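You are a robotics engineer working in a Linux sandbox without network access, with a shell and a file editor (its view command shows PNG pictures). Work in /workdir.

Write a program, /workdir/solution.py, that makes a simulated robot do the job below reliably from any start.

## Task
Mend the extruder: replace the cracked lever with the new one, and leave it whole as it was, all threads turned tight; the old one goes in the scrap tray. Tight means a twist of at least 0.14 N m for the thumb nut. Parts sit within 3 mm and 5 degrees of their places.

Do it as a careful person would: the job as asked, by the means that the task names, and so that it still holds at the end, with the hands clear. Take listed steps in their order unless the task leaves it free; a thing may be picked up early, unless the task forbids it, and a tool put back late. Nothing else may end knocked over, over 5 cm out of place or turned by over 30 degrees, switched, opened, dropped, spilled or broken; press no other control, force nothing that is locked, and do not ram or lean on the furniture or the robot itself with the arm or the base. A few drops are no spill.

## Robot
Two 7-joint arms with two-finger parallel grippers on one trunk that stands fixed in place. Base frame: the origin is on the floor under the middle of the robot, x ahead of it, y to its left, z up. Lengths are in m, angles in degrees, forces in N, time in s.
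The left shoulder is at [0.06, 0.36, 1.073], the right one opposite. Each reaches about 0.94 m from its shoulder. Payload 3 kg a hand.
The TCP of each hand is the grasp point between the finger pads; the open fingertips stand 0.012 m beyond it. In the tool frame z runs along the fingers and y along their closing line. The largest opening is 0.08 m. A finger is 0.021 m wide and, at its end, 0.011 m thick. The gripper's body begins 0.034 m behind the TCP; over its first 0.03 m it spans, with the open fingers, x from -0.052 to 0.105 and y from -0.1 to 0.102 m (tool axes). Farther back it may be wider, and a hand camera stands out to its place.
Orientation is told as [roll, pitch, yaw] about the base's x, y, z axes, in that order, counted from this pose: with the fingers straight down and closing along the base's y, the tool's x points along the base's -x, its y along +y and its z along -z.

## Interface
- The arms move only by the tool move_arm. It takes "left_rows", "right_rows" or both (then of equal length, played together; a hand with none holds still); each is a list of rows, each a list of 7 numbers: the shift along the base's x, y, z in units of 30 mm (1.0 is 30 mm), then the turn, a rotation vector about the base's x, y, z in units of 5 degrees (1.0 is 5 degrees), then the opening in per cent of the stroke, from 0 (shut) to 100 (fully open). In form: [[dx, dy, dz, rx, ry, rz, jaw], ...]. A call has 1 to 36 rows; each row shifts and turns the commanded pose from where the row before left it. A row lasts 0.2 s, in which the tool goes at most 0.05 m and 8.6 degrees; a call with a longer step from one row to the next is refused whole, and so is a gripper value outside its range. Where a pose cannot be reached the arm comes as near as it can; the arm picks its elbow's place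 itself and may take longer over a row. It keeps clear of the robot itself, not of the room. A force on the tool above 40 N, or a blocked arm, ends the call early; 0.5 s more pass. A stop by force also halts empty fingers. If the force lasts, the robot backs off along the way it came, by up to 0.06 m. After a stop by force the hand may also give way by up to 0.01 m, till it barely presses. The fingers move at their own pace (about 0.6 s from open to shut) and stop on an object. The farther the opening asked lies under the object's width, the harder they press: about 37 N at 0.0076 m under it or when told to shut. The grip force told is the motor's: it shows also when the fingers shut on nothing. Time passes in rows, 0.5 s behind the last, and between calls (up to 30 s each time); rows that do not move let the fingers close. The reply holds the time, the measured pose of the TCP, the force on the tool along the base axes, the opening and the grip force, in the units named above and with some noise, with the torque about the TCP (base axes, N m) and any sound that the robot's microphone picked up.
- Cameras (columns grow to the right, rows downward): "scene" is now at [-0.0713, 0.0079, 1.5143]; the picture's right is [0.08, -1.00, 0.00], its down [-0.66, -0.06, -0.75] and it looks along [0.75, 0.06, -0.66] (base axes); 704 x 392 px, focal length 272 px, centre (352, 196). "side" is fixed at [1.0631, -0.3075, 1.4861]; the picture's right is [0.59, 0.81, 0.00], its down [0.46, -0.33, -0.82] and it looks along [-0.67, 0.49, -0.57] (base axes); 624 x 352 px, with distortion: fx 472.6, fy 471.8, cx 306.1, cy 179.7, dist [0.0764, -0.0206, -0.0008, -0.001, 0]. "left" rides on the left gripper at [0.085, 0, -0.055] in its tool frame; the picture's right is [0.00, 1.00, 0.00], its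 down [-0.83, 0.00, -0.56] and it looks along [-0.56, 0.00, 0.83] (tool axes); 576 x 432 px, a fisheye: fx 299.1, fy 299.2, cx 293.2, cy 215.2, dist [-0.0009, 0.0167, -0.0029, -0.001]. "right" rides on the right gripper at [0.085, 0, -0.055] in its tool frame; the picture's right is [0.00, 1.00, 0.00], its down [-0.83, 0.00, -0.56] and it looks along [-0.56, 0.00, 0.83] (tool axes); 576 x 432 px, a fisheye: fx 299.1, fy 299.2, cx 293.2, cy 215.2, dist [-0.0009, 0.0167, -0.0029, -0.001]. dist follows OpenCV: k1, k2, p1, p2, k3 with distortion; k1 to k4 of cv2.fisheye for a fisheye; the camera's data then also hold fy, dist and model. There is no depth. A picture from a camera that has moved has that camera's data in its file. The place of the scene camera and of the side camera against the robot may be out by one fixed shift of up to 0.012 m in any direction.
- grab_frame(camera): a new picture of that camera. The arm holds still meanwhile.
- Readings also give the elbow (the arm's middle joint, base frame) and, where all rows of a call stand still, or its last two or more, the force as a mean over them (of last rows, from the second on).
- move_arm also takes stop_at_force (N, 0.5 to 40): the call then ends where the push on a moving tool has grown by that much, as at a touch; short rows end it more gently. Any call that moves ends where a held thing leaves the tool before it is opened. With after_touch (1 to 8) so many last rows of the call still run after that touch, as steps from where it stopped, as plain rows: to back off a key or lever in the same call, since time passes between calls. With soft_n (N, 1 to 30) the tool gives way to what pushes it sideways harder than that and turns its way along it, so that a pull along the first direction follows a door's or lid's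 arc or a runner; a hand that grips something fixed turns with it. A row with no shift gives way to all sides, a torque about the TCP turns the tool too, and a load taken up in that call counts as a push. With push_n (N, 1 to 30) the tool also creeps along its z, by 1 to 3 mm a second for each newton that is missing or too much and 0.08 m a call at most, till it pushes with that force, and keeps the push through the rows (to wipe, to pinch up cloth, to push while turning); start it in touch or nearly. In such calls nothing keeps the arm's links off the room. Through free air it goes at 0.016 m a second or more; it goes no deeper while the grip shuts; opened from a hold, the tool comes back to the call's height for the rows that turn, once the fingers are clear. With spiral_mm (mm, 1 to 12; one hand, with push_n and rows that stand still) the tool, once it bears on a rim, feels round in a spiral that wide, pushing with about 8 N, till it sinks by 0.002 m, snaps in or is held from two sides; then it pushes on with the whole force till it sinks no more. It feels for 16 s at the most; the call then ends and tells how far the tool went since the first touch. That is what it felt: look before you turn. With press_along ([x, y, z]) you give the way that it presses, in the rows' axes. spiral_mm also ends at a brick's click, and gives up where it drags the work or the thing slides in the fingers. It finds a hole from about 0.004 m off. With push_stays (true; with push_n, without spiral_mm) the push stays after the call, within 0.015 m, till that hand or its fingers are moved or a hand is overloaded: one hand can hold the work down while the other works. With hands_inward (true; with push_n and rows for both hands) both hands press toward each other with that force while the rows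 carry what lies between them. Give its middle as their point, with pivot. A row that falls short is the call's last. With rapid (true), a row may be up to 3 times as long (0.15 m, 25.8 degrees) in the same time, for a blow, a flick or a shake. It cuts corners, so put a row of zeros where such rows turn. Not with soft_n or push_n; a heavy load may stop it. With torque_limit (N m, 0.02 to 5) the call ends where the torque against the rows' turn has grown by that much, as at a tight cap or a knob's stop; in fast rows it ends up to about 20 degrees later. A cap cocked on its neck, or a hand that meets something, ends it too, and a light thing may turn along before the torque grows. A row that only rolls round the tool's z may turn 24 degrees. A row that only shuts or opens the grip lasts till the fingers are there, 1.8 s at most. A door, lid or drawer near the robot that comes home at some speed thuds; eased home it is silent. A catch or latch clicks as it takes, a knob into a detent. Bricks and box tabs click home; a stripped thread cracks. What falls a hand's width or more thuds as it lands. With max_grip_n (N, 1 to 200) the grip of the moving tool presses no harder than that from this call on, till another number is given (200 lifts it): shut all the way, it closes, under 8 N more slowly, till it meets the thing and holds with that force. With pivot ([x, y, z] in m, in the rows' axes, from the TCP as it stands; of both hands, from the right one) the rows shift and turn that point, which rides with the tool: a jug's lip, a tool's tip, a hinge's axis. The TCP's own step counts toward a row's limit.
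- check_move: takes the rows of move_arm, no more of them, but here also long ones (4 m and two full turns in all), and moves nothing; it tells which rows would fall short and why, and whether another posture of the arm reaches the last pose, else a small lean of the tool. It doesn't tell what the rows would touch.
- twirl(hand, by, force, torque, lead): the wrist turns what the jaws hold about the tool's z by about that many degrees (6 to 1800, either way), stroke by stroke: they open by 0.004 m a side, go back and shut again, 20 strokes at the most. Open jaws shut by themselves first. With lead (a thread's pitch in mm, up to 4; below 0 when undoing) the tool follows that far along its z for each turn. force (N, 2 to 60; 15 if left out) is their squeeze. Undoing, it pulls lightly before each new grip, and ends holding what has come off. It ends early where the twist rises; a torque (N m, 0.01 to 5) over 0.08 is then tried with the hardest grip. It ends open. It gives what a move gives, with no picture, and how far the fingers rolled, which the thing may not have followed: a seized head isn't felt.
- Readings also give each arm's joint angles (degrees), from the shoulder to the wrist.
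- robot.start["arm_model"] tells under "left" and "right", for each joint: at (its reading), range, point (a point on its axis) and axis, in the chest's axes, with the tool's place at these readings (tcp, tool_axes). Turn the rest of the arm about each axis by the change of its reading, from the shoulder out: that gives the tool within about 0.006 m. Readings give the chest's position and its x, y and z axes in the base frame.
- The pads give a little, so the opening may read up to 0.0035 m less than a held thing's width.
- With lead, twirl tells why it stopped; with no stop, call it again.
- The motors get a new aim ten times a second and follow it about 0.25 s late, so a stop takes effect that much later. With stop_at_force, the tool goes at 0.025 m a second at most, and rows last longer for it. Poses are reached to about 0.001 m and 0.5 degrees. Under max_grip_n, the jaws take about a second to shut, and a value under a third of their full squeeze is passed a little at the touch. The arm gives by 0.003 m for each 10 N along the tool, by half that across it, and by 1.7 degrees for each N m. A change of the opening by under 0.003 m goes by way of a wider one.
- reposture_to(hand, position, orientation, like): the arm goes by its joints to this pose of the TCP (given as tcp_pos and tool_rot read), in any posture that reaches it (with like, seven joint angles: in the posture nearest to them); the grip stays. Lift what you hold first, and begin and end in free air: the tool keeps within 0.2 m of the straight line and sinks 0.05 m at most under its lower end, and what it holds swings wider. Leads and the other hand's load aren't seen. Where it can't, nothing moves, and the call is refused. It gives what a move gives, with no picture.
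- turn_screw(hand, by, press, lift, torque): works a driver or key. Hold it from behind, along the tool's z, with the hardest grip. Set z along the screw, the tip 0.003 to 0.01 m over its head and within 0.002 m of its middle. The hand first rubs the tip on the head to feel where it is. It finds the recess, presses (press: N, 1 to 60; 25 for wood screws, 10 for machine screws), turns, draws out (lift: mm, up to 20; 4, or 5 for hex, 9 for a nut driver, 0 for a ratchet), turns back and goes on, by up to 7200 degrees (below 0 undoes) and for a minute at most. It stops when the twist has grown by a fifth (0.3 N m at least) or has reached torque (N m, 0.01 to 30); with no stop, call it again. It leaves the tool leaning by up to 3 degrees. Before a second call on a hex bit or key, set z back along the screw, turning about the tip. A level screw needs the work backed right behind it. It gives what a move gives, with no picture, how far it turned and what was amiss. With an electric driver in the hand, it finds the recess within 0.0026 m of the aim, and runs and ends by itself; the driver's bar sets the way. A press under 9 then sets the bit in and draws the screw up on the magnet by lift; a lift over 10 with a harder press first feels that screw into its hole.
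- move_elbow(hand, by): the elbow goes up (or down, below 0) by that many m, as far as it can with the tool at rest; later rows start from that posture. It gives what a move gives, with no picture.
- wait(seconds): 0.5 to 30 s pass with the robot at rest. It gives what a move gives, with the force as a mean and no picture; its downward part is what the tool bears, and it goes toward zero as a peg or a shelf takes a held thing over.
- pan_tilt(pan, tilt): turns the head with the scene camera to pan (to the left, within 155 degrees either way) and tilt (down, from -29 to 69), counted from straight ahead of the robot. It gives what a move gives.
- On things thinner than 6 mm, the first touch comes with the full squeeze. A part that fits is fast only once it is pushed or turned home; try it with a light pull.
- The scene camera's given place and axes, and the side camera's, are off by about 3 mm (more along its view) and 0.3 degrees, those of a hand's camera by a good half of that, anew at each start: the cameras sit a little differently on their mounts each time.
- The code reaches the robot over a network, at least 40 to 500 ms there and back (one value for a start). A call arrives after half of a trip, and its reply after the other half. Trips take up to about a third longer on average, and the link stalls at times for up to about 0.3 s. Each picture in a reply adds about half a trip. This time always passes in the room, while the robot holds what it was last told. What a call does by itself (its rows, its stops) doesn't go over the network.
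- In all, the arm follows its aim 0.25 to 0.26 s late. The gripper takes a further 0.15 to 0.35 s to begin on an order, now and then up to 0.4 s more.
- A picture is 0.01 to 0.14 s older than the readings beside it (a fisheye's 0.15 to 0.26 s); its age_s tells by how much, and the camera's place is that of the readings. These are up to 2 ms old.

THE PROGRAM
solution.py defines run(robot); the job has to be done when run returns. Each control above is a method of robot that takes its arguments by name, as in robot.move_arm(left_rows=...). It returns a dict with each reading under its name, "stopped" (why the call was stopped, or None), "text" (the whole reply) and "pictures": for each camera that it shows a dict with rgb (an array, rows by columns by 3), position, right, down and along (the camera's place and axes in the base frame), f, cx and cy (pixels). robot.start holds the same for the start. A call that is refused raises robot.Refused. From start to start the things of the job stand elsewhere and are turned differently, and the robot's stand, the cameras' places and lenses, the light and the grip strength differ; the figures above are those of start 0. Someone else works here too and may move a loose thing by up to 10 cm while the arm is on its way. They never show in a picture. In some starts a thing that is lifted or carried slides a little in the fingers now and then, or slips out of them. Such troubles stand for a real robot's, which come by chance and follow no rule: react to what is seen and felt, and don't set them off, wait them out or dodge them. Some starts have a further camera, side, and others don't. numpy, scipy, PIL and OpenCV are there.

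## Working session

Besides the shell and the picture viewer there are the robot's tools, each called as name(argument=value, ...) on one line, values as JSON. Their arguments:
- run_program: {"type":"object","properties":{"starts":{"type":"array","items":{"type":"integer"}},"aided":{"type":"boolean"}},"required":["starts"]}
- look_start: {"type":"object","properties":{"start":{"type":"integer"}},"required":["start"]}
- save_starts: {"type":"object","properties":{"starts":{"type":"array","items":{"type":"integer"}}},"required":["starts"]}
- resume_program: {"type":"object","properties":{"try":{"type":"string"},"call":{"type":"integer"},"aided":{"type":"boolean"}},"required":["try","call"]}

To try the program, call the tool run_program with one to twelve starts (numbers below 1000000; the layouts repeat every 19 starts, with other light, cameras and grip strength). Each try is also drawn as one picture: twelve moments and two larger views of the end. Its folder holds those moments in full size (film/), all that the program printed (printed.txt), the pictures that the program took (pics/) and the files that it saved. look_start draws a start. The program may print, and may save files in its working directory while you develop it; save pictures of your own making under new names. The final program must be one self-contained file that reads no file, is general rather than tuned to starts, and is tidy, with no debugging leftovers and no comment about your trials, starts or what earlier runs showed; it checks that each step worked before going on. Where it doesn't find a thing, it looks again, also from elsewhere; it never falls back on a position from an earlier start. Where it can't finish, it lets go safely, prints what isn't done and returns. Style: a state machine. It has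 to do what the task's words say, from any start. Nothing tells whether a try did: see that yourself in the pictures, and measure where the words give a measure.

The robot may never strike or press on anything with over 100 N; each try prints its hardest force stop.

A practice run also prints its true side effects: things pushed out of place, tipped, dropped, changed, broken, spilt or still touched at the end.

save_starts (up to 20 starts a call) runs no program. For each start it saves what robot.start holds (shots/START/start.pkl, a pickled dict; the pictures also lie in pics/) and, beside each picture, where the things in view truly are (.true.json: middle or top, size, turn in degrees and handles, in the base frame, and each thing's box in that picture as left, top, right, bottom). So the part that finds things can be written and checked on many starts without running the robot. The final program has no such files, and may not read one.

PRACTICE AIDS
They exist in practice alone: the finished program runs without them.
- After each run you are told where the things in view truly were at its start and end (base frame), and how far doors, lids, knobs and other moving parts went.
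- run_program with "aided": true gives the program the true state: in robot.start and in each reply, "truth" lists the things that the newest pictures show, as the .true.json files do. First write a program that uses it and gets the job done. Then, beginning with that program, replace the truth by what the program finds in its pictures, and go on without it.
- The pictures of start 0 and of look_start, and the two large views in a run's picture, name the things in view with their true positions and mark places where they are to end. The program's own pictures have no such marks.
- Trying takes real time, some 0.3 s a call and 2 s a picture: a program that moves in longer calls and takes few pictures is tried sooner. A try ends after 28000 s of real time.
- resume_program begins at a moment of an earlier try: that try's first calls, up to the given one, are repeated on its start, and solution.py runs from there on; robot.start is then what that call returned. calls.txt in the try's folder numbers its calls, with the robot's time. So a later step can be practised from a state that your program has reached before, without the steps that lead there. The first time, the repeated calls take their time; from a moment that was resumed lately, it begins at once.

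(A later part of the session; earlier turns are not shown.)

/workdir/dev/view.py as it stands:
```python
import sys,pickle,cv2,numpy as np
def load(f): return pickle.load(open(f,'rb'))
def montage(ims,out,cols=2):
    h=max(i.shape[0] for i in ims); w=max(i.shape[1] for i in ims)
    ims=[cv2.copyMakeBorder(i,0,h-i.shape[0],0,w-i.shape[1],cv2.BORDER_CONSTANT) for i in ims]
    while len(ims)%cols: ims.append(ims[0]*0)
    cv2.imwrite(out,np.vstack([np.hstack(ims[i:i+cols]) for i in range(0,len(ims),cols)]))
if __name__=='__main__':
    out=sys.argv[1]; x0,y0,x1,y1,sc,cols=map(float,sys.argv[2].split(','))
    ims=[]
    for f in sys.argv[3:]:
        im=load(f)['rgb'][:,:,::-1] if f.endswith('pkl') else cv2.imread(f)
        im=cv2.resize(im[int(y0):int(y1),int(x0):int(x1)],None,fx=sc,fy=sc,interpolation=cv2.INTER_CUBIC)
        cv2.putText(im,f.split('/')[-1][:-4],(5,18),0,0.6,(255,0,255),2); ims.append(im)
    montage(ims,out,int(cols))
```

```bash
cd /workdir && cat src/60_worker.py
```

```text
# ---------------------------------------------------------------------------
# Looking, taking, putting and turning
# ---------------------------------------------------------------------------

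SURE = 0.58
GUARD, TOUCH = 6.0, 2.0
FEELING = [(0, 0), (0, 0)] + [(radius * math.cos(turn), radius * math.sin(turn))
                              for radius, turns in ((1.0 * MM, (0, 2, 4, 1, 3, 5)),) for turn in np.array(turns) * np.pi / 3]

# The views for calibrating: the wrist's angle, the tool's lean and the cover's distance beyond the TCP.
CLOSE_VIEWS = ((-160, (0, 0, 0), 0.058), (-105, (20, 0, 0), 0.08), (-50, (0, 20, 0), 0.07),
               (5, (-20, 0, 0), 0.08), (55, (0, 0, 0), 0.058))

NUT_GRIP, NUT_OPENING, LEAD, THREAD_LENGTH = 14 * MM, 25.5 * MM, 0.8 * MM, 3.3 * MM
LONGEST_STROKE, RUNNING_SQUEEZE = 290, 18
SEATING_TWIST, WANTED_TWIST = 0.1, 0.2


class Worker:
    """The two arms at the bench. One works at a time while the other stands aside."""

    def __init__(self, robot):
        self.arms = [Arm(robot, side) for side in ("left", "right")]
        self.arm = self.bench = None
        self.failures = collections.Counter()

    @property
    def load(self):
        return next((part for part in self.bench.parts if part.arm), None) if self.bench else None

    # -- Getting about --------------------------------------------------------

    def use(self, arm):
        if arm is not self.arm:
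            self.rise()
            for other in self.arms:
                if other is not arm:
                    other.park()
            self.arm = arm
        if self.bench and not arm.calibrated:
            self.calibrate()

    def arm_costs(self, part):
        if self.load:
            return {self.arm: 0}
        return {arm: 0.7 * (arm is not self.arm) + 0.7 * (not arm.calibrated) + self.failures[arm, part]
                for arm in self.arms}

    def clear_height(self, tool):
        """The TCP's height at which a hand so turned passes over the extruder with its load."""
        hanging = apply(tool, corners_of(HAND_BODY + finger_shape(round(self.arm.opening / MM))))
        if self.load:
            hanging = np.vstack([hanging, apply(tool @ self.load.held, corners_of(self.load.shape))])
        return self.bench.level + TRAVEL_HEIGHT + max(0, tool[2, 3] - hanging[:, 2].min() - 0.02)

    def rise(self, height=0):
        if self.arm and self.bench:
            here = self.arm.tool
            missing = max(height, self.clear_height(here)) - here[2, 3]
            if missing > 4 * MM:
                self.arm.go(self.arm.within_reach(raised(here, missing)))

    def travel(self, target):
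        """Goes up, across and down to a pose."""
        arm, height = self.arm, self.clear_height(target)
        if apart(arm.tool, target) > 0.012 or angle_between(arm.tool, target) > 12:
            self.rise(height)
            arm.raise_elbow()
            arm.go(arm.within_reach(raised(target, max(0, height - target[2, 3]))))
            if target[2, 3] >= height:
                return
        arm.go(target, step=0.015)

    # -- Looking --------------------------------------------------------------

    def viewpoint(self, arm, point, offset, lean=(0, 0, 0), wrist=None):
        """The easiest tool pose that has a point at about this offset from the TCP, and its cost."""
        offsets = np.array(offset) - [(0, 0, 0), (0.06, 0, 0), (0.12, 0, 0)]
        tools = np.array([[flat(*point, yaw) @ FINGERS_DOWN @ pose(turn=lean) @ flat(*-offset)
                           for yaw in range(0, 360, 10)] for offset in offsets])
        costs = arm.strain(tools) + np.abs(arm.posture(tools)[0] - (arm.wrist if wrist is None else wrist)) / 90
        costs += [[0], [3], [6]]
        return costs.min(), tools.reshape(-1, 4, 4)[costs.argmin()]

    def view(self, point, offset, lean=(0, 0, 0), wrist=None):
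        """A picture of a point by the working arm, or None if it can't get there."""
        cost, tool = self.viewpoint(self.arm, point, np.add(offset, (0, 0.07 * bool(self.load), 0)), lean, wrist)
        if cost == np.inf:
            return None
        if not self.load:
            self.arm.opening = STROKE
        self.travel(tool)
        return self.arm.look()

    def view_by_any_arm(self, point, offset, wrist=None):
        costs = self.arm_costs(None)
        self.use(min(costs, key=lambda arm: 3 * costs[arm] + self.viewpoint(arm, point, offset)[0]))
        return self.view(point, offset, wrist=wrist)

    def calibrate(self):
        """Finds the working arm's camera mount, and the extruder's exact place, from views all round it."""
        arm, bench = self.arm, self.bench
        top = apply(bench.extruder, (0, 0, 0.07))
        views = CLOSE_VIEWS if arm.wrist < WRIST_MIDDLE else CLOSE_VIEWS[::-1]
        pictures = [self.view(top, (0.02, 0, distance), lean, wrist) for wrist, lean, distance in views]
        pictures = [picture for picture in pictures if picture]
        shape = FRAME + [piece.shifted(*part.seat) for part in bench.parts if part.seat for piece in part.shape]
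        known = any(other.calibrated for other in self.arms)
        place, quality = calibrate(arm, pictures, shape, bench.extruder, 0.3 if known else 6) if pictures else (None, 0)
        if len(pictures) < 3 or quality < SURE:
            raise Setback(f"the {arm.side} camera does not show the extruder clearly")
        arm.calibrated = True
        bench.put_extruder(place)

    def survey(self):
        """Looks at the bench from three sides for the loose things and for bare wood."""
        bench = self.bench
        wrists = (-170, -57, 55) if self.arm.wrist < WRIST_MIDDLE else (55, -57, -170)
        pictures = [self.view(bench.extruder[:3, 3], (-0.02, 0, 0.23), wrist=wrist) for wrist in wrists]
        pictures = [picture for picture in pictures if picture]
        for part in bench.parts:
            if part.lost:
                guesses = [place for picture in pictures for place, _ in bench.candidates(part, picture)[:2]]
                self.recognise(part, pictures, guesses)
        for picture in pictures:
            bench.note_wood(picture)

    def recognise(self, part, pictures, guesses, spread=(4, 4, 0.3, 0.3, 0.3, 5)):
        """Takes the best of the guesses as the part's place if the pictures bear it out."""
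        fits = [fit(pictures, part.shape, guess, self.bench.scene(part), spread) for guess in guesses]
        place, quality = max(fits, key=lambda entry: entry[1], default=(None, 0))
        if quality > SURE:
            part.lies_at(place, part.seat)
        return quality > SURE

    def sight(self, part, picture):
        """Looks for a part where it was, then in all of a close picture. It is lost if it isn't there."""
        if not self.recognise(part, [picture], [part.place]):
            part.seat = None
            near = [place for place, _ in self.bench.candidates(part, picture) if apart(place, picture.camera) < 0.17]
            part.lost = not self.recognise(part, [picture], near[:2])
        return not part.lost

    def hunt(self, part):
        """Looks for a lost part from place to place and checks each likely one from close by."""
        bench, refuted = self.bench, []
        last = bench.extruder[:3, 3] if part.rest is None else np.r_[part.centre[:2], bench.level]
        around = [apply(bench.extruder, (*spot, 0)) for spot in disc(0, 0, 0.17, 6)]
        for index, point in enumerate([last, last] + sorted(around, key=lambda spot: np.linalg.norm(spot - last))):
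            wrist = WRIST_MIDDLE + math.copysign(100, WRIST_MIDDLE - self.arm.wrist) if index == 1 else None
            picture = self.view_by_any_arm(point, (0, 0, 0.2), wrist)
            for place, quality in bench.candidates(part, picture)[:3] if picture else ():
                if quality > 0.4 and all(apart(place, other) > 0.02 for other in refuted):
                    refuted.append(place)
                    part.rest = place
                    close = self.view_by_any_arm(part.centre, (0.04, 0, 0.125))
                    if close and self.sight(part, close):
                        return
        raise Setback(f"the {part.name} is nowhere to be seen")

    def check_hold(self, part):
        """Feels and looks how a part sits in the fingers. Gives the picture."""
        arm = self.arm
        picture = arm.look()
        if not self.holds(part.width):
            raise Setback(f"the {part.name} has slipped out")

        def fitted(slide, spread):
            return fit([picture], part.shape, arm.tool @ slide @ part.held, self.bench.scene(part), spread,
                       arm.tool, (10, 6, 3, 2, 2))

        place, quality = fitted(np.eye(4), (3, 0.3, 0.5, 0.3, 0.5, 0.5))
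        for pitch in (0, 10, -10, 25, -25, 45, -45):
            slid, better = fitted(pose(turn=(0, pitch, 0)), (4, 0.3, 4, 0.5, 6, 0.7))
            if better > quality + 0.15:
                place, quality = slid, better
            if quality > SURE:
                break
        if quality > 0.4:
            part.held = inverse(arm.tool) @ place
        return picture

    # -- Taking and putting ---------------------------------------------------

    def holds(self, width):
        return -2.8 * MM < self.arm.gap - width < 1.8 * MM

    def take(self, part, move):
        """Looks at a part from just above and lifts it, unless it no longer lies as planned."""
        self.use(move.arm)
        arm, grip, planned = self.arm, move.grip, part.place
        arm.opening = grip.opening
        self.travel(raised(planned @ grip.tool, HOVER))
        if not self.sight(part, arm.look()):
            return
        target = part.place @ grip.tool
        if apart(target, planned @ grip.tool) > 6 * MM or angle_between(planned, part.place) > 10:
            return
        if apart(target, arm.tool) > 1.5 * MM or angle_between(target, arm.tool) > 2:
            arm.go(raised(target, HOVER))
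        arm.go(target, step=0.005, stop_at_force=GUARD)
        arm.align((0, 0, 0), target[:3, 3], 0.6 * MM)
        ahead, _, below = apply(inverse(arm.tool), target[:3, 3])
        arm.set_fingers(0)
        if not self.holds(grip.width):
            arm.set_fingers(grip.opening)
            raise Setback(f"the fingers missed the {part.name}")
        seat, part.seat = part.seat, None
        part.arm, part.held, part.width = arm, flat(ahead, 0, below) @ grip.held, grip.width
        if arm.shift(0.02 * UP, step=0.003 if seat else 0.005, stop_at_force=2 * GUARD):
            if self.holds(part.width):
                arm.shift((target[2, 3] - arm.tool[2, 3]) * UP, step=0.002, stop_at_force=GUARD)
                self.let_go(part, part.place, seat)
            raise Setback(f"the {part.name} did not come up")

    def let_go(self, part, place, seat=None):
        """Opens the fingers and rises to where the camera shows the part well."""
        self.arm.set_fingers(part.width + RELEASE)
        part.lies_at(place, seat)
        self.arm.shift(HOVER * UP, step=0.008)

    def hover(self, part, place, height):
        """Carries a part to above a place and looks at it there. Gives no picture if it has slid by much."""
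        planned = part.held
        self.travel(raised(place, height) @ inverse(planned))
        picture = self.check_hold(part)
        slid = np.linalg.norm((inverse(planned) - inverse(part.held))[:3, 3])
        return picture if slid < 2.5 * MM and angle_between(planned, part.held) < 4 else None

    def put(self, part, place):
        """Sets a hovering part down and sees that it lies there."""
        arm = self.arm
        touched = arm.play(arm.path_to(raised(place, 5 * MM) @ inverse(part.held), 0.004), stop_at_force=TOUCH)
        touched = touched or arm.shift(-0.01 * UP, step=1.2 * MM, stop_at_force=TOUCH)
        if not self.holds(part.width):
            raise Setback(f"the {part.name} has slipped out")
        if not touched or part.place[2, 3] - place[2, 3] > 5 * MM:
            self.bench.rule_out(part.centre)
            raise Setback(f"the {part.name} does not come to rest there")
        self.let_go(part, flat(*(part.place - place)[:2, 3], 0) @ place)
        self.sight(part, arm.look())

    def height_over(self, part, place):
        return (apply(part.place, part.key) - apply(place, part.key))[2]

    def lower_onto(self, part, place, depth):
        """Centres a part just over its pins and lowers it till it is that near its place or gets no further."""
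        arm, height = self.arm, np.inf
        arm.go(raised(place, part.entry + 3 * MM) @ inverse(part.held), step=0.004, stop_at_force=GUARD)
        arm.align(apply(part.held, part.key), apply(place, part.key), 0.3 * MM)
        while True:
            before, height = height, self.height_over(part, place)
            if height < depth or before - height < 0.7 * MM:
                return
            if not arm.shift(-(height + 1.5 * MM) * UP, step=1.2 * MM, stop_at_force=TOUCH):
                return

    def insert(self, part, seat):
        """Feels a hovering part onto its pins, lets go and sees that it sits."""
        place = self.bench.seat_place(seat)
        for x, y in FEELING:
            self.lower_onto(part, flat(x, y, 0) @ place, 1.2 * MM)
            self.check_hold(part)
            if self.height_over(part, place) < 3.5 * MM:
                self.let_go(part, place, seat)
                return self.confirm_seated(part, [self.arm.look()])
            self.arm.shift((part.entry + 4 * MM - self.height_over(part, place)) * UP, step=0.004)
        raise Setback(f"the {part.name} does not go onto its pins")

    def confirm_seated(self, part, pictures):
        place = self.bench.seat_place(part.seat) @ flat(0, 0, 0, yaw_of(part.place) - yaw_of(self.bench.extruder))
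        found, quality = fit(pictures, part.shape, place, self.bench.scene(part), (2, 2, 2, 2, 2, 3))
        off = np.linalg.norm(apply(found, part.middle) - apply(place, part.middle))
        if quality < SURE - 0.1 or off > 2.5 * MM or lean_of(found) > 4:
            part.lies_at(found)
            raise Setback(f"the {part.name} is not in its seat")

    # -- Turning nuts ---------------------------------------------------------

    def reach_for_nut(self, nut, way):
        """Brings the open fingers round a nut on its stud, square to its flats and wound up for a stroke."""
        seat = self.bench.seat_place(nut.seat)
        tools = nut.place @ np.array([flat(0, 0, NUT_GRIP, yaw) for yaw in range(0, 360, 36)]) @ FINGERS_DOWN
        costs = self.arm_costs(nut)
        self.use(min(costs, key=lambda arm: costs[arm] + np.sort(arm.strain(raised(tools, 0.04)))[3]))
        arm = self.arm
        tool = tools[np.argmin(arm.strain(tools) + way * arm.sense * arm.posture(tools)[0] / 50)]
        tool[:2, 3] = seat[:2, 3]
        arm.opening = NUT_OPENING + 2 * MM
        self.travel(raised(tool, 0.018))
        arm.align((0, 0, 0), seat[:3, 3], 1 * MM)
        arm.go(tool, step=0.005, stop_at_force=GUARD)

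    def regrip(self, nut, way, squeeze=200, stroke=LONGEST_STROKE):
        """Opens, winds back by whole flats till there is room for a stroke, and grips the nut again."""
        arm = self.arm
        if arm.opening < NUT_OPENING:
            arm.set_fingers(NUT_OPENING)
        flats = min(arm.room(-way) // 36, math.ceil((stroke - arm.room(way)) / 36))
        if flats > 0 and arm.roll(-way * 36 * flats):
            raise Setback(arm.reply["stopped"])
        risen = np.clip(nut.turned / 360 * LEAD, 0, THREAD_LENGTH)
        error = self.bench.seat_place(nut.seat)[:3, 3] + (NUT_GRIP + risen) * UP - arm.tool[:3, 3]
        if np.linalg.norm(error) > 0.8 * MM:
            arm.shift(error)
        arm.set_fingers(0, squeeze)
        if not self.holds(NUT_HANDLES[0].width * MM):
            arm.set_fingers(NUT_OPENING)
            raise Setback("the fingers missed the thumb nut")

    def stroke(self, nut, way, **options):
        """Turns a nut as far as the wrist goes. True if something stopped it."""
        before = self.arm.wrist
        stopped = self.arm.roll(way * min(self.arm.room(way), LONGEST_STROKE), **options)
        nut.turned += way * abs(self.arm.wrist - before)
        return stopped

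    def unscrew(self, nut):
        """Turns a nut under a light pull till it comes off its stud."""
        self.reach_for_nut(nut, 1)
        arm, seat = self.arm, self.bench.seat_place(nut.seat)
        for _ in range(10):
            self.regrip(nut, 1)
            grip_height = arm.tool[2, 3] - seat[2, 3] - min(nut.turned / 360 * LEAD, THREAD_LENGTH)
            arm.shift(1.5 * MM * UP)
            self.stroke(nut, 1, rest=3)
            pulled = 1.5 * MM
            if arm.reply["stopped"] or arm.reading("mean force")[2] > -2:
                pulled += 3 * MM
                if arm.pull(3 * MM) < 2.5:
                    break
            arm.shift((0.6 * MM - pulled) * UP)
        else:
            arm.set_fingers(NUT_OPENING)
            raise Setback("the thumb nut does not come off")
        nut.seat, nut.tight, nut.arm, nut.width = None, False, arm, NUT_HANDLES[0].width * MM
        nut.held = inverse(flat(0, 0, grip_height) @ FINGERS_DOWN)
        arm.shift(0.012 * UP, step=0.004)

    def start_thread(self, nut, seat):
        """Turns a hovering nut onto a stud till the thread holds against a pull."""
        arm, axis = self.arm, self.bench.seat_place(seat)[:3, 3]
        for x, y in FEELING:
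            arm.roll(arm.room(1), STEEPEST_TURN, nut.place[:3, 3])
            self.lower_onto(nut, flat(*axis + (x, y, 0), yaw_of(nut.place)), THREAD_LENGTH + 1 * MM)
            arm.shift(-0.8 * MM * UP)
            nut.turned = THREAD_LENGTH / LEAD * 360
            self.stroke(nut, -1, step=STEEPEST_TURN, axis=nut.place[:3, 3], torque_limit=2 * SEATING_TWIST)
            if arm.pull(2.5 * MM) > 2.5:
                arm.shift(-2 * MM * UP)
                arm.set_fingers(NUT_OPENING)
                nut.lies_at(flat(*axis, yaw_of(nut.place)), seat)
                return
            arm.shift(0.008 * UP)
            self.check_hold(nut)
        raise Setback("the thumb nut does not take its thread")

    def tighten(self, nut):
        """Runs a nut down to its seat, then turns it on in small steps till the twist is enough."""
        arm = self.arm
        if apart(arm.tool, nut.place) > 2 * MM or arm.tool[2, 3] - nut.place[2, 3] > 0.02 or arm.tool[2, 2] > -0.9997:
            self.reach_for_nut(nut, -1)
            arm = self.arm
        for _ in range(10):
            self.regrip(nut, -1, RUNNING_SQUEEZE)
            if self.stroke(nut, -1, torque_limit=SEATING_TWIST) and arm.twist(2) > SEATING_TWIST / 2:
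                break
        nut.turned = 0
        self.regrip(nut, -1, stroke=90)
        for _ in range(11):
            arm.roll(-7)
            nut.tight = arm.twist(2) > WANTED_TWIST - 0.04 and arm.twist(5) > WANTED_TWIST
            if nut.tight:
                break
        nut.rest = flat(*nut.rest[:3, 3], lean_and_yaw(arm.tool)[1])
        arm.set_fingers(NUT_OPENING)
        arm.shift(HOVER * UP, step=0.008)
        if not nut.tight:
            raise Setback("the thumb nut does not get tight")
```

```bash
cd /workdir && cat src/70_job.py dev/hooks.py dev/build.sh dev/ed.py dev/lib.py
```

```text
# ---------------------------------------------------------------------------
# The job, as a state machine
# ---------------------------------------------------------------------------

class State(enum.Enum):
    FIND_EXTRUDER = "find the extruder"
    SURVEY = "look over the bench"
    UNDO_NUTS = "undo the thumb nuts"
    LIFT_COVER = "lift off the cover"
    SCRAP_OLD_LEVER = "put the cracked lever in the scrap tray"
    FIT_NEW_LEVER = "fit the new lever"
    FIT_COVER = "refit the cover"
    FIT_NUTS = "tighten the thumb nuts"
    INSPECT = "inspect the work"
    RECOVER = "recover"
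    WITHDRAW = "withdraw"
    DONE = "done"


MOST_SETBACKS, MOST_STEPS = 12, 60
NUT_LEAN, DIRECT_ENOUGH = 10, 4.5


class Job:
    """Each state does one checked step and names the next state, which may be itself."""

    def __init__(self, robot):
        self.robot, self.worker = robot, Worker(robot)
        self.bench = self.resumed = self.part = None
        self.setbacks, self.steps = collections.Counter(), collections.Counter()
        self.inspected = False

    def run(self):
        state = State.FIND_EXTRUDER
        while state is not State.DONE:
            self.steps[state] += 1
            try:
                following = getattr(self, state.name.lower())()
            except (Setback, self.robot.Refused) as setback:
                print(f"Setback ({state.value}): {setback}")
                self.setbacks[state] += 1
                self.worker.failures[self.worker.arm, self.part] += 0.5
                following = State.WITHDRAW if state is State.WITHDRAW else State.RECOVER
                if state is not State.RECOVER:
                    self.resumed = state
            if self.setbacks[following] >= MOST_SETBACKS or self.steps[following] >= MOST_STEPS:
                following = State.DONE if following is State.WITHDRAW else State.WITHDRAW
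            if following is not state:
                print(following.value.capitalize())
            state = following
        self.report()

    # -- States ---------------------------------------------------------------

    def find_extruder(self):
        worker = self.worker
        for picture in self.first_pictures():
            place, quality = extruder_in(picture)
            if quality > 0.7:
                self.bench = worker.bench = Bench(place)
                top = raised(place, TRAVEL_HEIGHT) @ FINGERS_DOWN
                worker.use(min(worker.arms, key=lambda arm: arm.posture(top)[1] + worker.failures[arm, None] / 5))
                return State.SURVEY
        raise Setback("the extruder is nowhere to be seen")

    def survey(self):
        self.worker.survey()
        return State.UNDO_NUTS

    def undo_nuts(self):
        nuts = [nut for nut in self.bench.nuts if nut.arm] + [nut for nut in self.bench.nuts if nut.seat]
        if not nuts:
            return State.LIFT_COVER
        self.part = nut = nuts[0]
        if nut.seat:
            self.worker.unscrew(nut)
        else:
            self.set_aside(nut, self.over_studs(NUT_SEATS[:1]), NUT_LEAN)
        return State.UNDO_NUTS

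    def lift_cover(self):
        self.part = cover = self.bench.cover
        if not (cover.arm or cover.seat or cover.lost):
            return State.SCRAP_OLD_LEVER
        self.set_aside(cover, [(0, self.bench.seat_place(COVER_SEAT))])
        return State.LIFT_COVER

    def scrap_old_lever(self):
        bench, worker = self.bench, self.worker
        self.part = lever = bench.old_lever
        if bench.in_tray(lever):
            return State.INSPECT if bench.new_lever.seat else State.FIT_NEW_LEVER
        if self.is_known(bench.tray) and self.is_known(lever):
            place = self.bring_towards(lever, bench.places_in_tray())
            picture = place is not None and worker.hover(lever, place, 0.035)
            planned = bench.tray.place
            if picture and worker.sight(bench.tray, picture) and apart(planned, bench.tray.place) < 4 * MM \
                    and angle_between(planned, bench.tray.place) < 5:
                worker.put(lever, bench.tray.place @ inverse(planned) @ place)
        return State.SCRAP_OLD_LEVER

    def fit_new_lever(self):
        return State.FIT_COVER if self.fit(self.bench.new_lever, LEVER_SEAT) else State.FIT_NEW_LEVER

    def fit_cover(self):
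        return State.FIT_NUTS if self.fit(self.bench.cover, COVER_SEAT) else State.FIT_COVER

    def fit_nuts(self):
        bench, worker = self.bench, self.worker
        nuts = sorted((nut for nut in bench.nuts if not nut.tight), key=lambda nut: (not nut.arm, not nut.seat, nut.lost))
        if not nuts:
            return State.INSPECT
        self.part = nut = nuts[0]
        if nut.seat:
            worker.tighten(nut)
        elif self.is_known(nut):
            seat = next(seat for seat in NUT_SEATS if not bench.in_seat(seat))
            place = self.bring_towards(nut, self.over_studs([seat]), NUT_LEAN)
            if place is not None and worker.hover(nut, place, 0):
                worker.start_thread(nut, seat)
        return State.FIT_NUTS

    def inspect(self):
        bench, worker = self.bench, self.worker
        self.part = None
        for part in (bench.tray, bench.old_lever):
            if not part.lost:
                picture = worker.view_by_any_arm(bench.tray.centre, (0.03, 0, 0.13))
                part.lost = not (picture and worker.sight(part, picture))
        if not bench.in_tray(bench.old_lever):
            return State.SCRAP_OLD_LEVER
        top = apply(bench.extruder, (0, 0, 0.07))
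        pictures = [worker.view_by_any_arm(top, (0.02, 0, 0.06), wrist) for wrist in (-120, 10)]
        for part in (bench.cover, *bench.nuts):
            worker.confirm_seated(part, pictures)
        self.inspected = True
        return State.WITHDRAW

    def recover(self):
        """Notes what has left the fingers and gets the hand into free air."""
        worker = self.worker
        part = worker.load
        if part and not worker.holds(part.width):
            part.lies_at(part.place)
            part.lost = True
        if worker.arm and worker.bench:
            if not worker.load and worker.arm.opening == 0:
                worker.arm.set_fingers(worker.arm.gap + RELEASE)
            worker.rise()
        if part and part.lost:
            worker.hunt(part)
        return self.resumed

    def withdraw(self):
        worker = self.worker
        if worker.load and worker.holds(worker.load.width) and self.steps[State.WITHDRAW] < 6:
            self.set_aside(worker.load, None)
            return State.WITHDRAW
        worker.rise()
        if worker.arm:
            worker.arm.park()
        return State.DONE

    # -- Steps that several states share --------------------------------------

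    def first_pictures(self):
        """The pictures that there are at the start, then new ones from places in front of the robot."""
        if not self.setbacks[State.FIND_EXTRUDER]:
            yield from (Picture(self.robot.start["pictures"][arm.side], arm) for arm in self.worker.arms)
        self.bench = self.worker.bench = None
        for arm in self.worker.arms:
            self.worker.use(arm)
            for x, y, yaw in ((0.42, -0.25, 0), (0.55, -0.3, 0), (0.45, -0.1, 30), (0.45, -0.1, -40)):
                arm.go(flat(*arm.shoulder + (x, y * arm.sense, 0.14), yaw * arm.sense) @ FINGERS_DOWN)
                yield arm.look()

    def is_known(self, part):
        """True if the part's place is known; else it is looked for."""
        if part.lost:
            self.worker.hunt(part)
            return False
        return True

    def over_studs(self, seats):
        return [(0, self.bench.seat_place(seat) @ flat(0, 0, 0.02, yaw)) for seat in seats for yaw in range(0, 360, 36)]

    def planner(self, part):
        return Planner(self.bench, part, self.worker.arm_costs(part))

    def carry_out(self, part, move):
        """Takes the part or, if it is in the hand, sets it down as planned."""
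        if move is None:
            raise Setback(f"there is no way to move the {part.name}")
        if not part.arm:
            self.worker.take(part, move)
        elif self.worker.hover(part, move.place, 0.025):
            self.worker.put(part, move.place)

    def set_aside(self, part, goals, most_lean=50):
        """One step of moving a part to a free place, if possible one from which it can go on to a goal."""
        if self.is_known(part):
            planner = self.planner(part)
            move = planner.stopover(goals, most_lean)[1] if goals else None
            self.carry_out(part, move or planner.direct(self.bench.free_places(part, planner.arms))[1])

    def bring_towards(self, part, goals, most_lean=50):
        """One step towards a goal. Gives the goal once the part is in the hand and can go right there."""
        planner = self.planner(part)
        cost, move = planner.direct(goals, most_lean=most_lean)
        if part.arm and move:
            return move.place
        if cost > DIRECT_ENOUGH:
            detour, stopover = planner.stopover(goals, most_lean)
            move = stopover if detour < cost else move
        if move:
            self.carry_out(part, move)
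        else:
            self.set_aside(part, None)
        return None

    def fit(self, part, seat):
        """One step of fitting a part. True once it sits."""
        self.part = part
        if not part.seat and self.is_known(part):
            place = self.bring_towards(part, [(0, self.bench.seat_place(seat))])
            if place is not None and self.worker.hover(part, place, part.entry + 0.012):
                self.worker.insert(part, seat)
        return bool(part.seat)

    def report(self):
        bench = self.bench
        undone = [state.value for state, done in (
            (State.SCRAP_OLD_LEVER, bench and bench.in_tray(bench.old_lever)),
            (State.FIT_NEW_LEVER, bench and bench.new_lever.seat),
            (State.FIT_COVER, bench and bench.new_lever.seat and bench.cover.seat),
            (State.FIT_NUTS, bench and all(nut.tight for nut in bench.nuts)),
            (State.INSPECT, self.inspected)) if not done]
        print("Not done: " + "; ".join(undone) if undone else "The extruder is mended.")


def run(robot):
    Job(robot).run()


# ===== practice-only logging =====
import pickle as _pickle, sys as _sys, time as _time
np.set_printoptions(precision=2, suppress=True, linewidth=200)
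_NAMES = ('thumb nut', 'extruder cover', 'new lever', 'cracked lever', 'scrap tray')
def _six(T): return np.r_[T[:3, 3] * 1000, Rotation.from_matrix(T[:3, :3]).as_rotvec(degrees=True)]
def _stack(skip=2, n=3):
    f, out = _sys._getframe(skip), []
    while f and len(out) < n:
        if f.f_code.co_name not in ('play', '<listcomp>', '<genexpr>', 'call', '<lambda>', 'fitted'): out.append(f.f_code.co_name)
        f = f.f_back
    return '<'.join(out)
class _Proxy:
    def __init__(s, robot, record=True):
        s.robot, s.start, s.Refused, s.n, s.truth = robot, robot.start, robot.Refused, 0, {}
        s.file = open('log.pkl', 'wb') if record else None
        s.save(('start', None, robot.start))
    def save(s, entry):
        if s.file:
            name, k, r = entry
            if isinstance(r, dict) and r.get('pictures'):
                r = dict(r); r['pictures'] = {c: {**p, 'rgb': cv2.imencode('.png', np.ascontiguousarray(p['rgb']))[1]} for c, p in r['pictures'].items()}
            _pickle.dump((name, k, r), s.file); s.file.flush()
    def __getattr__(s, name):
        def call(**k):
            s.n += 1
            try: r = getattr(s.robot, name)(**k)
            except s.Refused as e:
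                s.save((name, k, 'REFUSED ' + str(e))); print(f'#{s.n} REFUSED', name, _stack(), e); raise
            s.save((name, k, r))
            if r.get('time_s', 0) > 800: raise RuntimeError('practice time cap')
            side = k.get('hand') or k.get('camera') or ('left' if 'left_rows' in k else 'right' if 'right_rows' in k else getattr(s, 'side', 'left'))
            s.side = side
            o = f'#{s.n} {r.get("time_s", "")} {side[0].upper()} {_stack()}'
            if name == 'move_arm':
                rows = np.array(k[side + '_rows']); o += f' n{len(rows)} d{rows[:, :3].sum(0) * 30} r{rows[:, 5].sum() * 5:.0f}'
            if side + '_tcp_pos' in r and (name != 'wait' or 'twist' in o):
                g = lambda q: r.get(side + '_' + q)
                o += f' | {np.array(g("tcp_pos")) * 1000} {g("tool_rot")} F{g("mean force") or g("wrist_force")} T{g("torque")[2]} g{g("finger_gap") * 1000:.1f}/{g("gripper_force"):.0f} j3 {g("joint angles")[2]:.0f} j7 {g("joint angles")[6]:.0f}'
            if r.get('stopped'): o += ' STOP ' + r['stopped'][:110]
            o += ''.join(' !' + l[:200] for l in r.get('text', '').split('\n') if 'reach' in l or 'sound' in l or 'heard' in l)
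            for t in r.get('truth') or []:
                if t['name'] in _NAMES and 'centre' in t:
                    v = (tuple(t['centre']), t['yaw'], t['tilt']); key = (t['name'], v)
                    if key not in s.truth and (name == 'grab_frame' or r.get('stopped')): o += f'\n      TRUE {t["name"]} {v}'; s.truth[key] = 1
            if name != 'wait' or 'twist' in o: print(o)
            return r
        return call
_fit, _calibrate, _direct, _stop = fit, calibrate, Planner.direct, Planner.stopover
def fit(pictures, shape, guess, scene, spread, axes=None, reaches=(8, 4, 2, 2)):
    place, q = _fit(pictures, shape, guess, scene, spread, axes, reaches); who = _stack()
    if not who.startswith(('extruder_in', 'candidates')):
        A = flat(*apply(guess, middle_of(shape))) if axes is None else axes
        print(f'   fit {who} {shape[0].colour} q {q:.2f} at {apply(place, middle_of(shape)) * 1000} yaw {yaw_of(place):.1f} lean {lean_of(place):.1f} moved {_six(inverse(A) @ place @ inverse(guess) @ A)}')
    return place, q
def calibrate(arm, pictures, shape, guess, spread):
    place, q = _calibrate(arm, pictures, shape, guess, spread)
    print(f'   calibrated {arm.side} q {q:.2f} mount {_six(arm.mount)} extruder {_six(place)} from {_six(guess)}'); return place, q
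def _told(f):
    def g(self, *a, **k):
        t = _time.process_time(); c, m = f(self, *a, **k)
        if _sys._getframe(1).f_code.co_name != 'stopover':
            if m: T = inverse(m.grip.held); l, y = lean_and_yaw(T)
            print(f'   plan {f.__name__} {self.part.name} {_time.process_time() - t:.1f}s cost {c:.1f}', m and f'{m.arm.side} grip {T[:3, 3] * 1000} lean {l} yaw {y:.0f} -> uv {apply(inverse(self.bench.extruder) @ m.place, self.part.middle) * 1000} {wrap(yaw_of(m.place) - yaw_of(self.bench.extruder)):.0f}')
        return c, m
    return g
Planner.direct, Planner.stopover = _told(_direct), _told(_stop)
_run = run
def run(robot):
    _run(_Proxy(robot))
#!/bin/bash
cd /workdir; cat src/*.py > solution.py
[ "$1" = dev ] && cat dev/hooks.py >> solution.py
[ -n "$2" ] && cat $2 >> solution.py
python3 -c "import ast;ast.parse(open('solution.py').read())" && wc -l solution.py
def sub(f,a,b,n=1):
    import glob
    f=f if '/' in f else glob.glob(f'/workdir/src/{f}*')[0]
    s=open(f).read(); assert s.count(a)>=1,(f,a); assert n==0 or s.count(a)==1,('many',f,a); open(f,'w').write(s.replace(a,b))
def between(f,a,b,new):
    import glob
    f=f if '/' in f else glob.glob(f'/workdir/src/{f}*')[0]
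    s=open(f).read(); i=s.index(a); j=s.index(b,i) if b else len(s); open(f,'w').write(s[:i]+new+s[j:])
import glob,pickle,sys,os
sys.path.insert(0,'/workdir/dev')
for f in sorted(glob.glob('/workdir/src/*.py')):
    exec(compile(open(f).read(),f,'exec'))
from view import load,montage
np.set_printoptions(precision=3,suppress=True,linewidth=170)
class FakeArm:
    def __init__(s): s.mount=np.eye(4)
CAM_IN_TOOL=np.eye(4); CAM_IN_TOOL[:3]=np.c_[[0,1,0],[-0.8268,0,-0.5625],[-0.5625,0,0.8268],[0.085,0,-0.055]]
CAM_IN_TOOL[:3,:3]=Rotation.from_matrix(CAM_IN_TOOL[:3,:3]).as_matrix()
def pic(f,arm):
    d=load(f); T=np.eye(4); T[:3,:3]=d['R']; T[:3,3]=d['tcp']; arm.tool=T; arm.gap=d.get('gap',0.08)
    p=Picture(d,arm); p.name=os.path.basename(f)[:-4]; return p
def draw(p,items,scene,reach=3,sc=3,crop=True):
    im=cv2.resize(p.rgb[:,:,::-1].astype(np.uint8),None,fx=sc,fy=sc,interpolation=cv2.INTER_CUBIC); allp=[]
    def px(r): return (p.pixels(r)+0.5)*sc-0.5
    for shape,place in items:
        for piece,h,pts,rays,ac in visible_edges(p,shape,place,scene):
            for q in px(rays): cv2.circle(im,tuple(np.round(q*4).astype(int)),4,(255,0,0),-1,cv2.LINE_AA,2); allp.append(q)
        ed=measure_edges(p,shape,place,scene,reach); pts,pl=ed[:2]; v=inverse(p.camera)@place
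        r=unit(apply(v,pts)); m=misses(v,ed)
        for q,e in zip(px(r-(m*PIXEL)[:,None]*pl),m): cv2.circle(im,tuple(np.round(q*4).astype(int)),4,(255,0,255) if abs(e)<1 else (0,0,255),-1,cv2.LINE_AA,2)
    if crop and allp:
        a=np.maximum(np.min(allp,0)-15*sc,0).astype(int); b=(np.max(allp,0)+15*sc).astype(int); im=im[a[1]:b[1],a[0]:b[0]].copy()
    cv2.putText(im,getattr(p,'name',''),(5,18),0,0.6,(255,0,255),2)
    return im
def rect(p,place,z,x0,x1,y0,y1,res=0.125):
    u,v=np.meshgrid(np.arange(x0,x1,res),np.arange(y1,y0,-res))
    return p.sample(p.rgb,apply(inverse(p.camera)@place,np.stack([u,v,u*0+z],-1)*MM))
def gridded(im,x0,x1,y0,y1,res=0.125,step=5,tag=''):
    im=np.ascontiguousarray(np.clip(im,0,255).astype(np.uint8)[:,:,::-1])
    for x in range(int(math.ceil(x0/step))*step,int(x1),step):
        for y in range(int(math.ceil(y0/step))*step,int(y1),step):
            cv2.drawMarker(im,(int(round((x-x0)/res)),int(round((y1-y)/res))),(255,0,255),cv2.MARKER_CROSS,5 if x%10 or y%10 else 9,1)
            if x==int(math.ceil(x0/step))*step and y%10==0: cv2.putText(im,str(y),(0,int((y1-y)/res)-3),0,0.45,(255,255,0),1)
        if x%10==0: cv2.putText(im,str(x),(int((x-x0)/res)-8,12),0,0.45,(255,255,0),1)
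    cv2.putText(im,tag,(30,32),0,0.6,(255,0,255),2)
    return im
def run8():
    arm=FakeArm(); arm.mount=pose(np.array([0.68,1.58,-0.36])*MM,[0.07,-0.063,0.065]); E=flat(0.6664,0.0834,0.9,-135)@flat(0.00022,-0.00034,0.0002,-0.1)
    return arm,E,lambda *ns:[pic(glob.glob(f'runs/008_start0/g_{n:02d}*.pkl')[0],arm) for n in ns]

def stats(P,items,scene):
    S=collections.defaultdict(list)
    for p in P:
        for k,(s,pl) in enumerate(items):
            for j,piece in enumerate(s):
                ed=measure_edges(p,[piece],pl,scene,3); a=ed.points; v=inverse(p.camera)@pl; m=misses(v,ed)
                for q,e,d in zip(a,m,np.linalg.norm(apply(v,a),axis=1)):
                    h=[i for i,(x,y,r) in enumerate(piece.holes) if abs(np.hypot(q[0]-x,q[1]-y)-r)<1e-5]
                    S[(k,j,'hole%d'%h[0] if h else 'top' if q[2]>piece.z1-1e-6 else 'bot' if q[2]<piece.z0+1e-6 else 'vert')].append((e,e*PIXEL*d*1000))
    for k in sorted(S): print('  ',k,len(S[k]),'px %.2f +- %.2f  mm %.2f'%(np.median(S[k],0)[0],np.std(S[k],0)[0],np.median(S[k],0)[1]))
def six(T): return np.r_[T[:3,3]*1000,Rotation.from_matrix(T[:3,:3]).as_rotvec(degrees=True)].round(2)

import re
class Log:
    """log.pkl of a run: .entries[n] = (name, kwargs, reply); .pic(n) Picture with calibrated mount; .truth(n)"""
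    def __init__(s, folder):
        folder=glob.glob(f'/workdir/runs/{folder}*')[0]; s.folder=folder
        s.entries=[]; f=open(folder+'/log.pkl','rb')
        try:
            while True: s.entries.append(pickle.load(f))
        except Exception: pass
        s.mount={}; s.E=None
        for l in open(folder+'/printed.txt'):
            m=re.match(r'\s+calibrated (\w+) q \S+ mount \[(.*?)\] extruder \[(.*?)\]',l)
            if m:
                a,b=(np.array(m.group(k).split(),float) for k in (2,3)); s.mount[m.group(1)]=pose(a[:3]*MM,a[3:]); s.E=pose(b[:3]*MM,b[3:])
        s.frames=[n for n,e in enumerate(s.entries) if e[0]=='grab_frame' and isinstance(e[2],dict)]
    def reply(s,n):
        while not (isinstance(s.entries[n][2],dict) and 'left_tcp_pos' in s.entries[n][2]): n-=1
        return s.entries[n][2]
    def pic(s,n):
        side=s.entries[n][1]['camera']; d=dict(s.entries[n][2]['pictures'][side]); d['rgb']=cv2.imdecode(d['rgb'],1)
        a=Arm.__new__(Arm); a.side=side; a.reply=s.reply(n); a.mount=s.mount.get(side,np.eye(4))
        p=Picture(d,a); p.name=f'{os.path.basename(s.folder)} #{n}'; return p
    def truth(s,n): return s.entries[n][2].get('truth') or []
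```

```bash
cd /workdir && for d in runs/013_start*; do echo "== $d: $(tail -n 30 $d/printed.txt | grep '^#' | tail -n1 | cut -c1-50)"; grep -n -E "Setback|REFUSED|did not|!" $d/printed.txt | cut -c1-260 | head -12; done
```

```text
== runs/013_start0: #597 799.2 L twist<tighten<fit_nuts | [632.9  73.6
522:Setback (tighten the thumb nuts): the thumb nut does not get tight
585:Setback (tighten the thumb nuts): the thumb nut does not get tight
637:Setback (tighten the thumb nuts): the thumb nut does not get tight
== runs/013_start1: #579 787.3 L go<park<withdraw n13 d[-260.77  356.7
432:Setback (tighten the thumb nuts): the thumb nut does not get tight
599:Setback (tighten the thumb nuts): the thumb nut does not get tight
== runs/013_start10: 
487:Setback (tighten the thumb nuts): the thumb nut does not get tight
== runs/013_start11: #583 800.0 R twist<tighten<fit_nuts | [605.8  45.2
410:Setback (tighten the thumb nuts): the thumb nut does not get tight
476:Setback (tighten the thumb nuts): the thumb nut does not get tight
535:Setback (tighten the thumb nuts): the thumb nut does not get tight
605:Setback (tighten the thumb nuts): the thumb nut does not get tight
== runs/013_start12: #534 799.2 L twist<tighten<fit_nuts | [570.6  10.5
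143:#127 228.1 R raise_elbow<travel<hover | [ 527.3  -33.2 1023.6] [0.0, -0.2, -128.0] F[0.3, 0.5, 0.2] T0.0 g18.9/35 j3 60 j7 -188 !right hand out of reach, approached as far as the arm can: row 1
332:Setback (fit the new lever): the new lever does not go onto its pins
539:Setback (tighten the thumb nuts): the thumb nut does not get tight
547:Setback (tighten the thumb nuts): stopped in row 4 (right hand): the force on the tool changed by as much as was asked; the commanded pose now lies on the row's line, as far along as the tool got
603:Setback (tighten the thumb nuts): the thumb nut does not get tight
== runs/013_start13: 
268:Setback (fit the new lever): stopped in row 24 (left hand): the held thing left the tool; the commanded pose is now the measured one
270:#222 385.4 L shift<set_fingers<recover n1 d[0. 0. 0.] r0 | [ 674.8   16.  1025.7] [3.3, 11.9, -118.0] F[-0.03, 0.0, 0.08] T-0.01 g6.1/0 j3 10 j7 -78 !heard: thud, thud
288:Setback (recover): the new lever is nowhere to be seen
306:Setback (fit the new lever): the new lever is nowhere to be seen
323:#289 498.5 L raise_elbow<travel<view | [ 388.   400.3 1253.5] [-0.3, 0.4, -0.1] F[-0.4, 0.9, 0.9] T0.01 g79.8/0 j3 15 j7 -19 !left hand out of reach, approached as far as the arm can: row 1
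326:Setback (fit the new lever): the new lever is nowhere to be seen
333:#299 514.0 L raise_elbow<travel<view | [ 689.    47.7 1103.4] [-0.2, -0.1, -179.8] F[0.1, -0.1, -0.3] T-0.01 g79.8/0 j3 33 j7 -145 !left hand out of reach, approached as far as the arm can: row 1
346:Setback (fit the new lever): the new lever is nowhere to be seen
353:#323 557.7 L raise_elbow<travel<view | [ 689.8   45.1 1099.5] [-0.1, 0.0, -179.7] F[0.1, 0.2, 0.5] T0.02 g79.8/0 j3 33 j7 -144 !left hand out of reach, approached as far as the arm can: row 1
366:Setback (fit the new lever): the new lever is nowhere to be seen
373:#347 601.8 L raise_elbow<travel<view | [ 691.3   46.8 1100. ] [-0.1, -0.2, 180.0] F[0.6, 0.1, -0.1] T0.05 g79.8/0 j3 13 j7 -150 !left hand out of reach, approached as far as the arm can: row 1
386:Setback (fit the new lever): the new lever is nowhere to be seen
== runs/013_start17: #499 799.1 R twist<tighten<fit_nuts | [640.3  10.7
84:#70 132.5 R raise_elbow<travel<hover | [ 639.7   10.5 1024.2] [0.0, -0.2, -132.8] F[-1.4, 1.1, 0.2] T-0.01 g19.1/44 j3 29 j7 -186 !right hand out of reach, approached as far as the arm can: row 1
330:Setback (fit the new lever): the new lever does not go onto its pins
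555:Setback (tighten the thumb nuts): the thumb nut does not get tight
== runs/013_start2: #440 798.9 R roll<tighten<fit_nuts n1 d[0. 0. 0.] 
86:#74 151.2 R raise_elbow<travel<hover | [ 641.   -60.3 1025.1] [0.2, 0.2, -140.8] F[0.4, -0.6, -0.6] T-0.02 g19.1/45 j3 35 j7 -182 !right hand out of reach, approached as far as the arm can: row 1
480:Setback (tighten the thumb nuts): the thumb nut does not get tight
== runs/013_start4: #566 799.5 R roll<stroke<tighten n11 d[0. 0. 0.] r
88:#74 122.3 R raise_elbow<travel<hover | [ 640.9   12.  1024.8] [-0.2, -0.1, -134.9] F[0.4, 0.6, 0.5] T0.0 g18.8/42 j3 23 j7 -186 !right hand out of reach, approached as far as the arm can: row 1
189:#158 260.1 R raise_elbow<travel<take | [ 744.6  -56.4 1025. ] [0.0, 15.0, -179.7] F[-0.4, 0.3, 1.0] T-0.03 g21.6/0 j3 12 j7 -147 !right hand out of reach, approached as far as the arm can: row 1
468:Setback (tighten the thumb nuts): the thumb nut does not get tight
530:Setback (tighten the thumb nuts): the thumb nut does not get tight
== runs/013_start6: #569 800.0 L roll<tighten<fit_nuts n1 d[ 0. -0.  0
88:#74 126.9 R raise_elbow<travel<hover | [ 605.7  -25.9 1024.1] [0.1, 0.2, -134.9] F[-0.2, -0.3, -0.3] T0.01 g18.8/38 j3 24 j7 -188 !right hand out of reach, approached as far as the arm can: row 1
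180:Setback (lift off the cover): the cover has slipped out
411:Setback (tighten the thumb nuts): the thumb nut does not get tight
470:Setback (tighten the thumb nuts): the thumb nut does not get tight
544:Setback (tighten the thumb nuts): the thumb nut does not get tight
548:#476 696.5 L raise_elbow<travel<reach_for_nut | [ 605.5  -25.7 1024.9] [-0.1, -0.1, -49.3] F[-0.1, -0.7, 0.1] T0.0 g25.2/0 j3 23 j7 -8 !left hand out of reach, approached as far as the arm can: row 1
605:Setback (tighten the thumb nuts): the thumb nut does not get tight
== runs/013_start8: #555 799.7 L roll<tighten<fit_nuts n1 d[0. 0. 0.] 
451:Setback (tighten the thumb nuts): the thumb nut does not get tight
627:Setback (tighten the thumb nuts): the thumb nut does not get tight
== runs/013_start9: #566 779.2 L go<park<withdraw n13 d[-262.57  358.5
454:Setback (tighten the thumb nuts): the thumb nut does not get tight
513:Setback (tighten the thumb nuts): the thumb nut does not get tight
```

```bash
cd /workdir && ls runs/013_start13; grep -n -B3 -A3 "40 N\|above" runs/013_start2/printed.txt | cut -c1-330 | head -60
```

```text
calls.txt
film
film.png
log.pkl
pics
printed.txt
solution.py
136-#121 249.7 R roll<regrip<unscrew n11 d[ 0. -0.  0.] r-252 | [ 598.8 -102.5  990.3] [0.3, -0.2, -34.6] F[0.5, -0.4, 0.9] T-0.01 g25.8/0 j3 17 j7 64
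137-#122 251.8 R shift<set_fingers<regrip n1 d[0. 0. 0.] r0 | [ 598.  -103.2  989.9] [0.1, -0.1, -34.1] F[-1.33, -1.27, 0.06] T0.0 g18.9/45 j3 17 j7 63
138-#123 253.0 R shift<unscrew<undo_nuts n1 d[0.  0.  1.5] r0 | [ 598.  -103.2  989.9] [0.1, -0.1, -34.1] F[0.2, -0.1, -2.2] T0.01 g18.9/45 j3 17 j7 63
139:#124 256.1 R roll<stroke<unscrew n14 d[ 0. -0.  0.] r252 | [ 598.5 -103.3  991.9] [0.7, 0.2, -177.8] F[1.2, 0.2, -0.1] T-0.03 g18.9/45 j3 44 j7 -146 STOP stopped in row 11 (right hand): the force on the tool passed its limit at 40 N (the readings are from after th
140-      TRUE thumb nut ((0.598, -0.103, 0.984), -69.0, 1)
141-#125 257.9 R shift<pull<unscrew n4 d[0. 0. 3.] r0 | [ 598.2 -103.1  994.3] [0.7, 0.2, -177.9] F[-0.26, 0.17, -0.08] T-0.02 g18.9/45 j3 44 j7 -146
142-#126 259.5 R shift<unscrew<undo_nuts n3 d[ 0.  0. 12.] r0 | [ 598.5 -103.5 1007.2] [0.7, 0.2, -177.9] F[-0.5, -0.4, 0.6] T0.01 g18.9/45 j3 44 j7 -147
```

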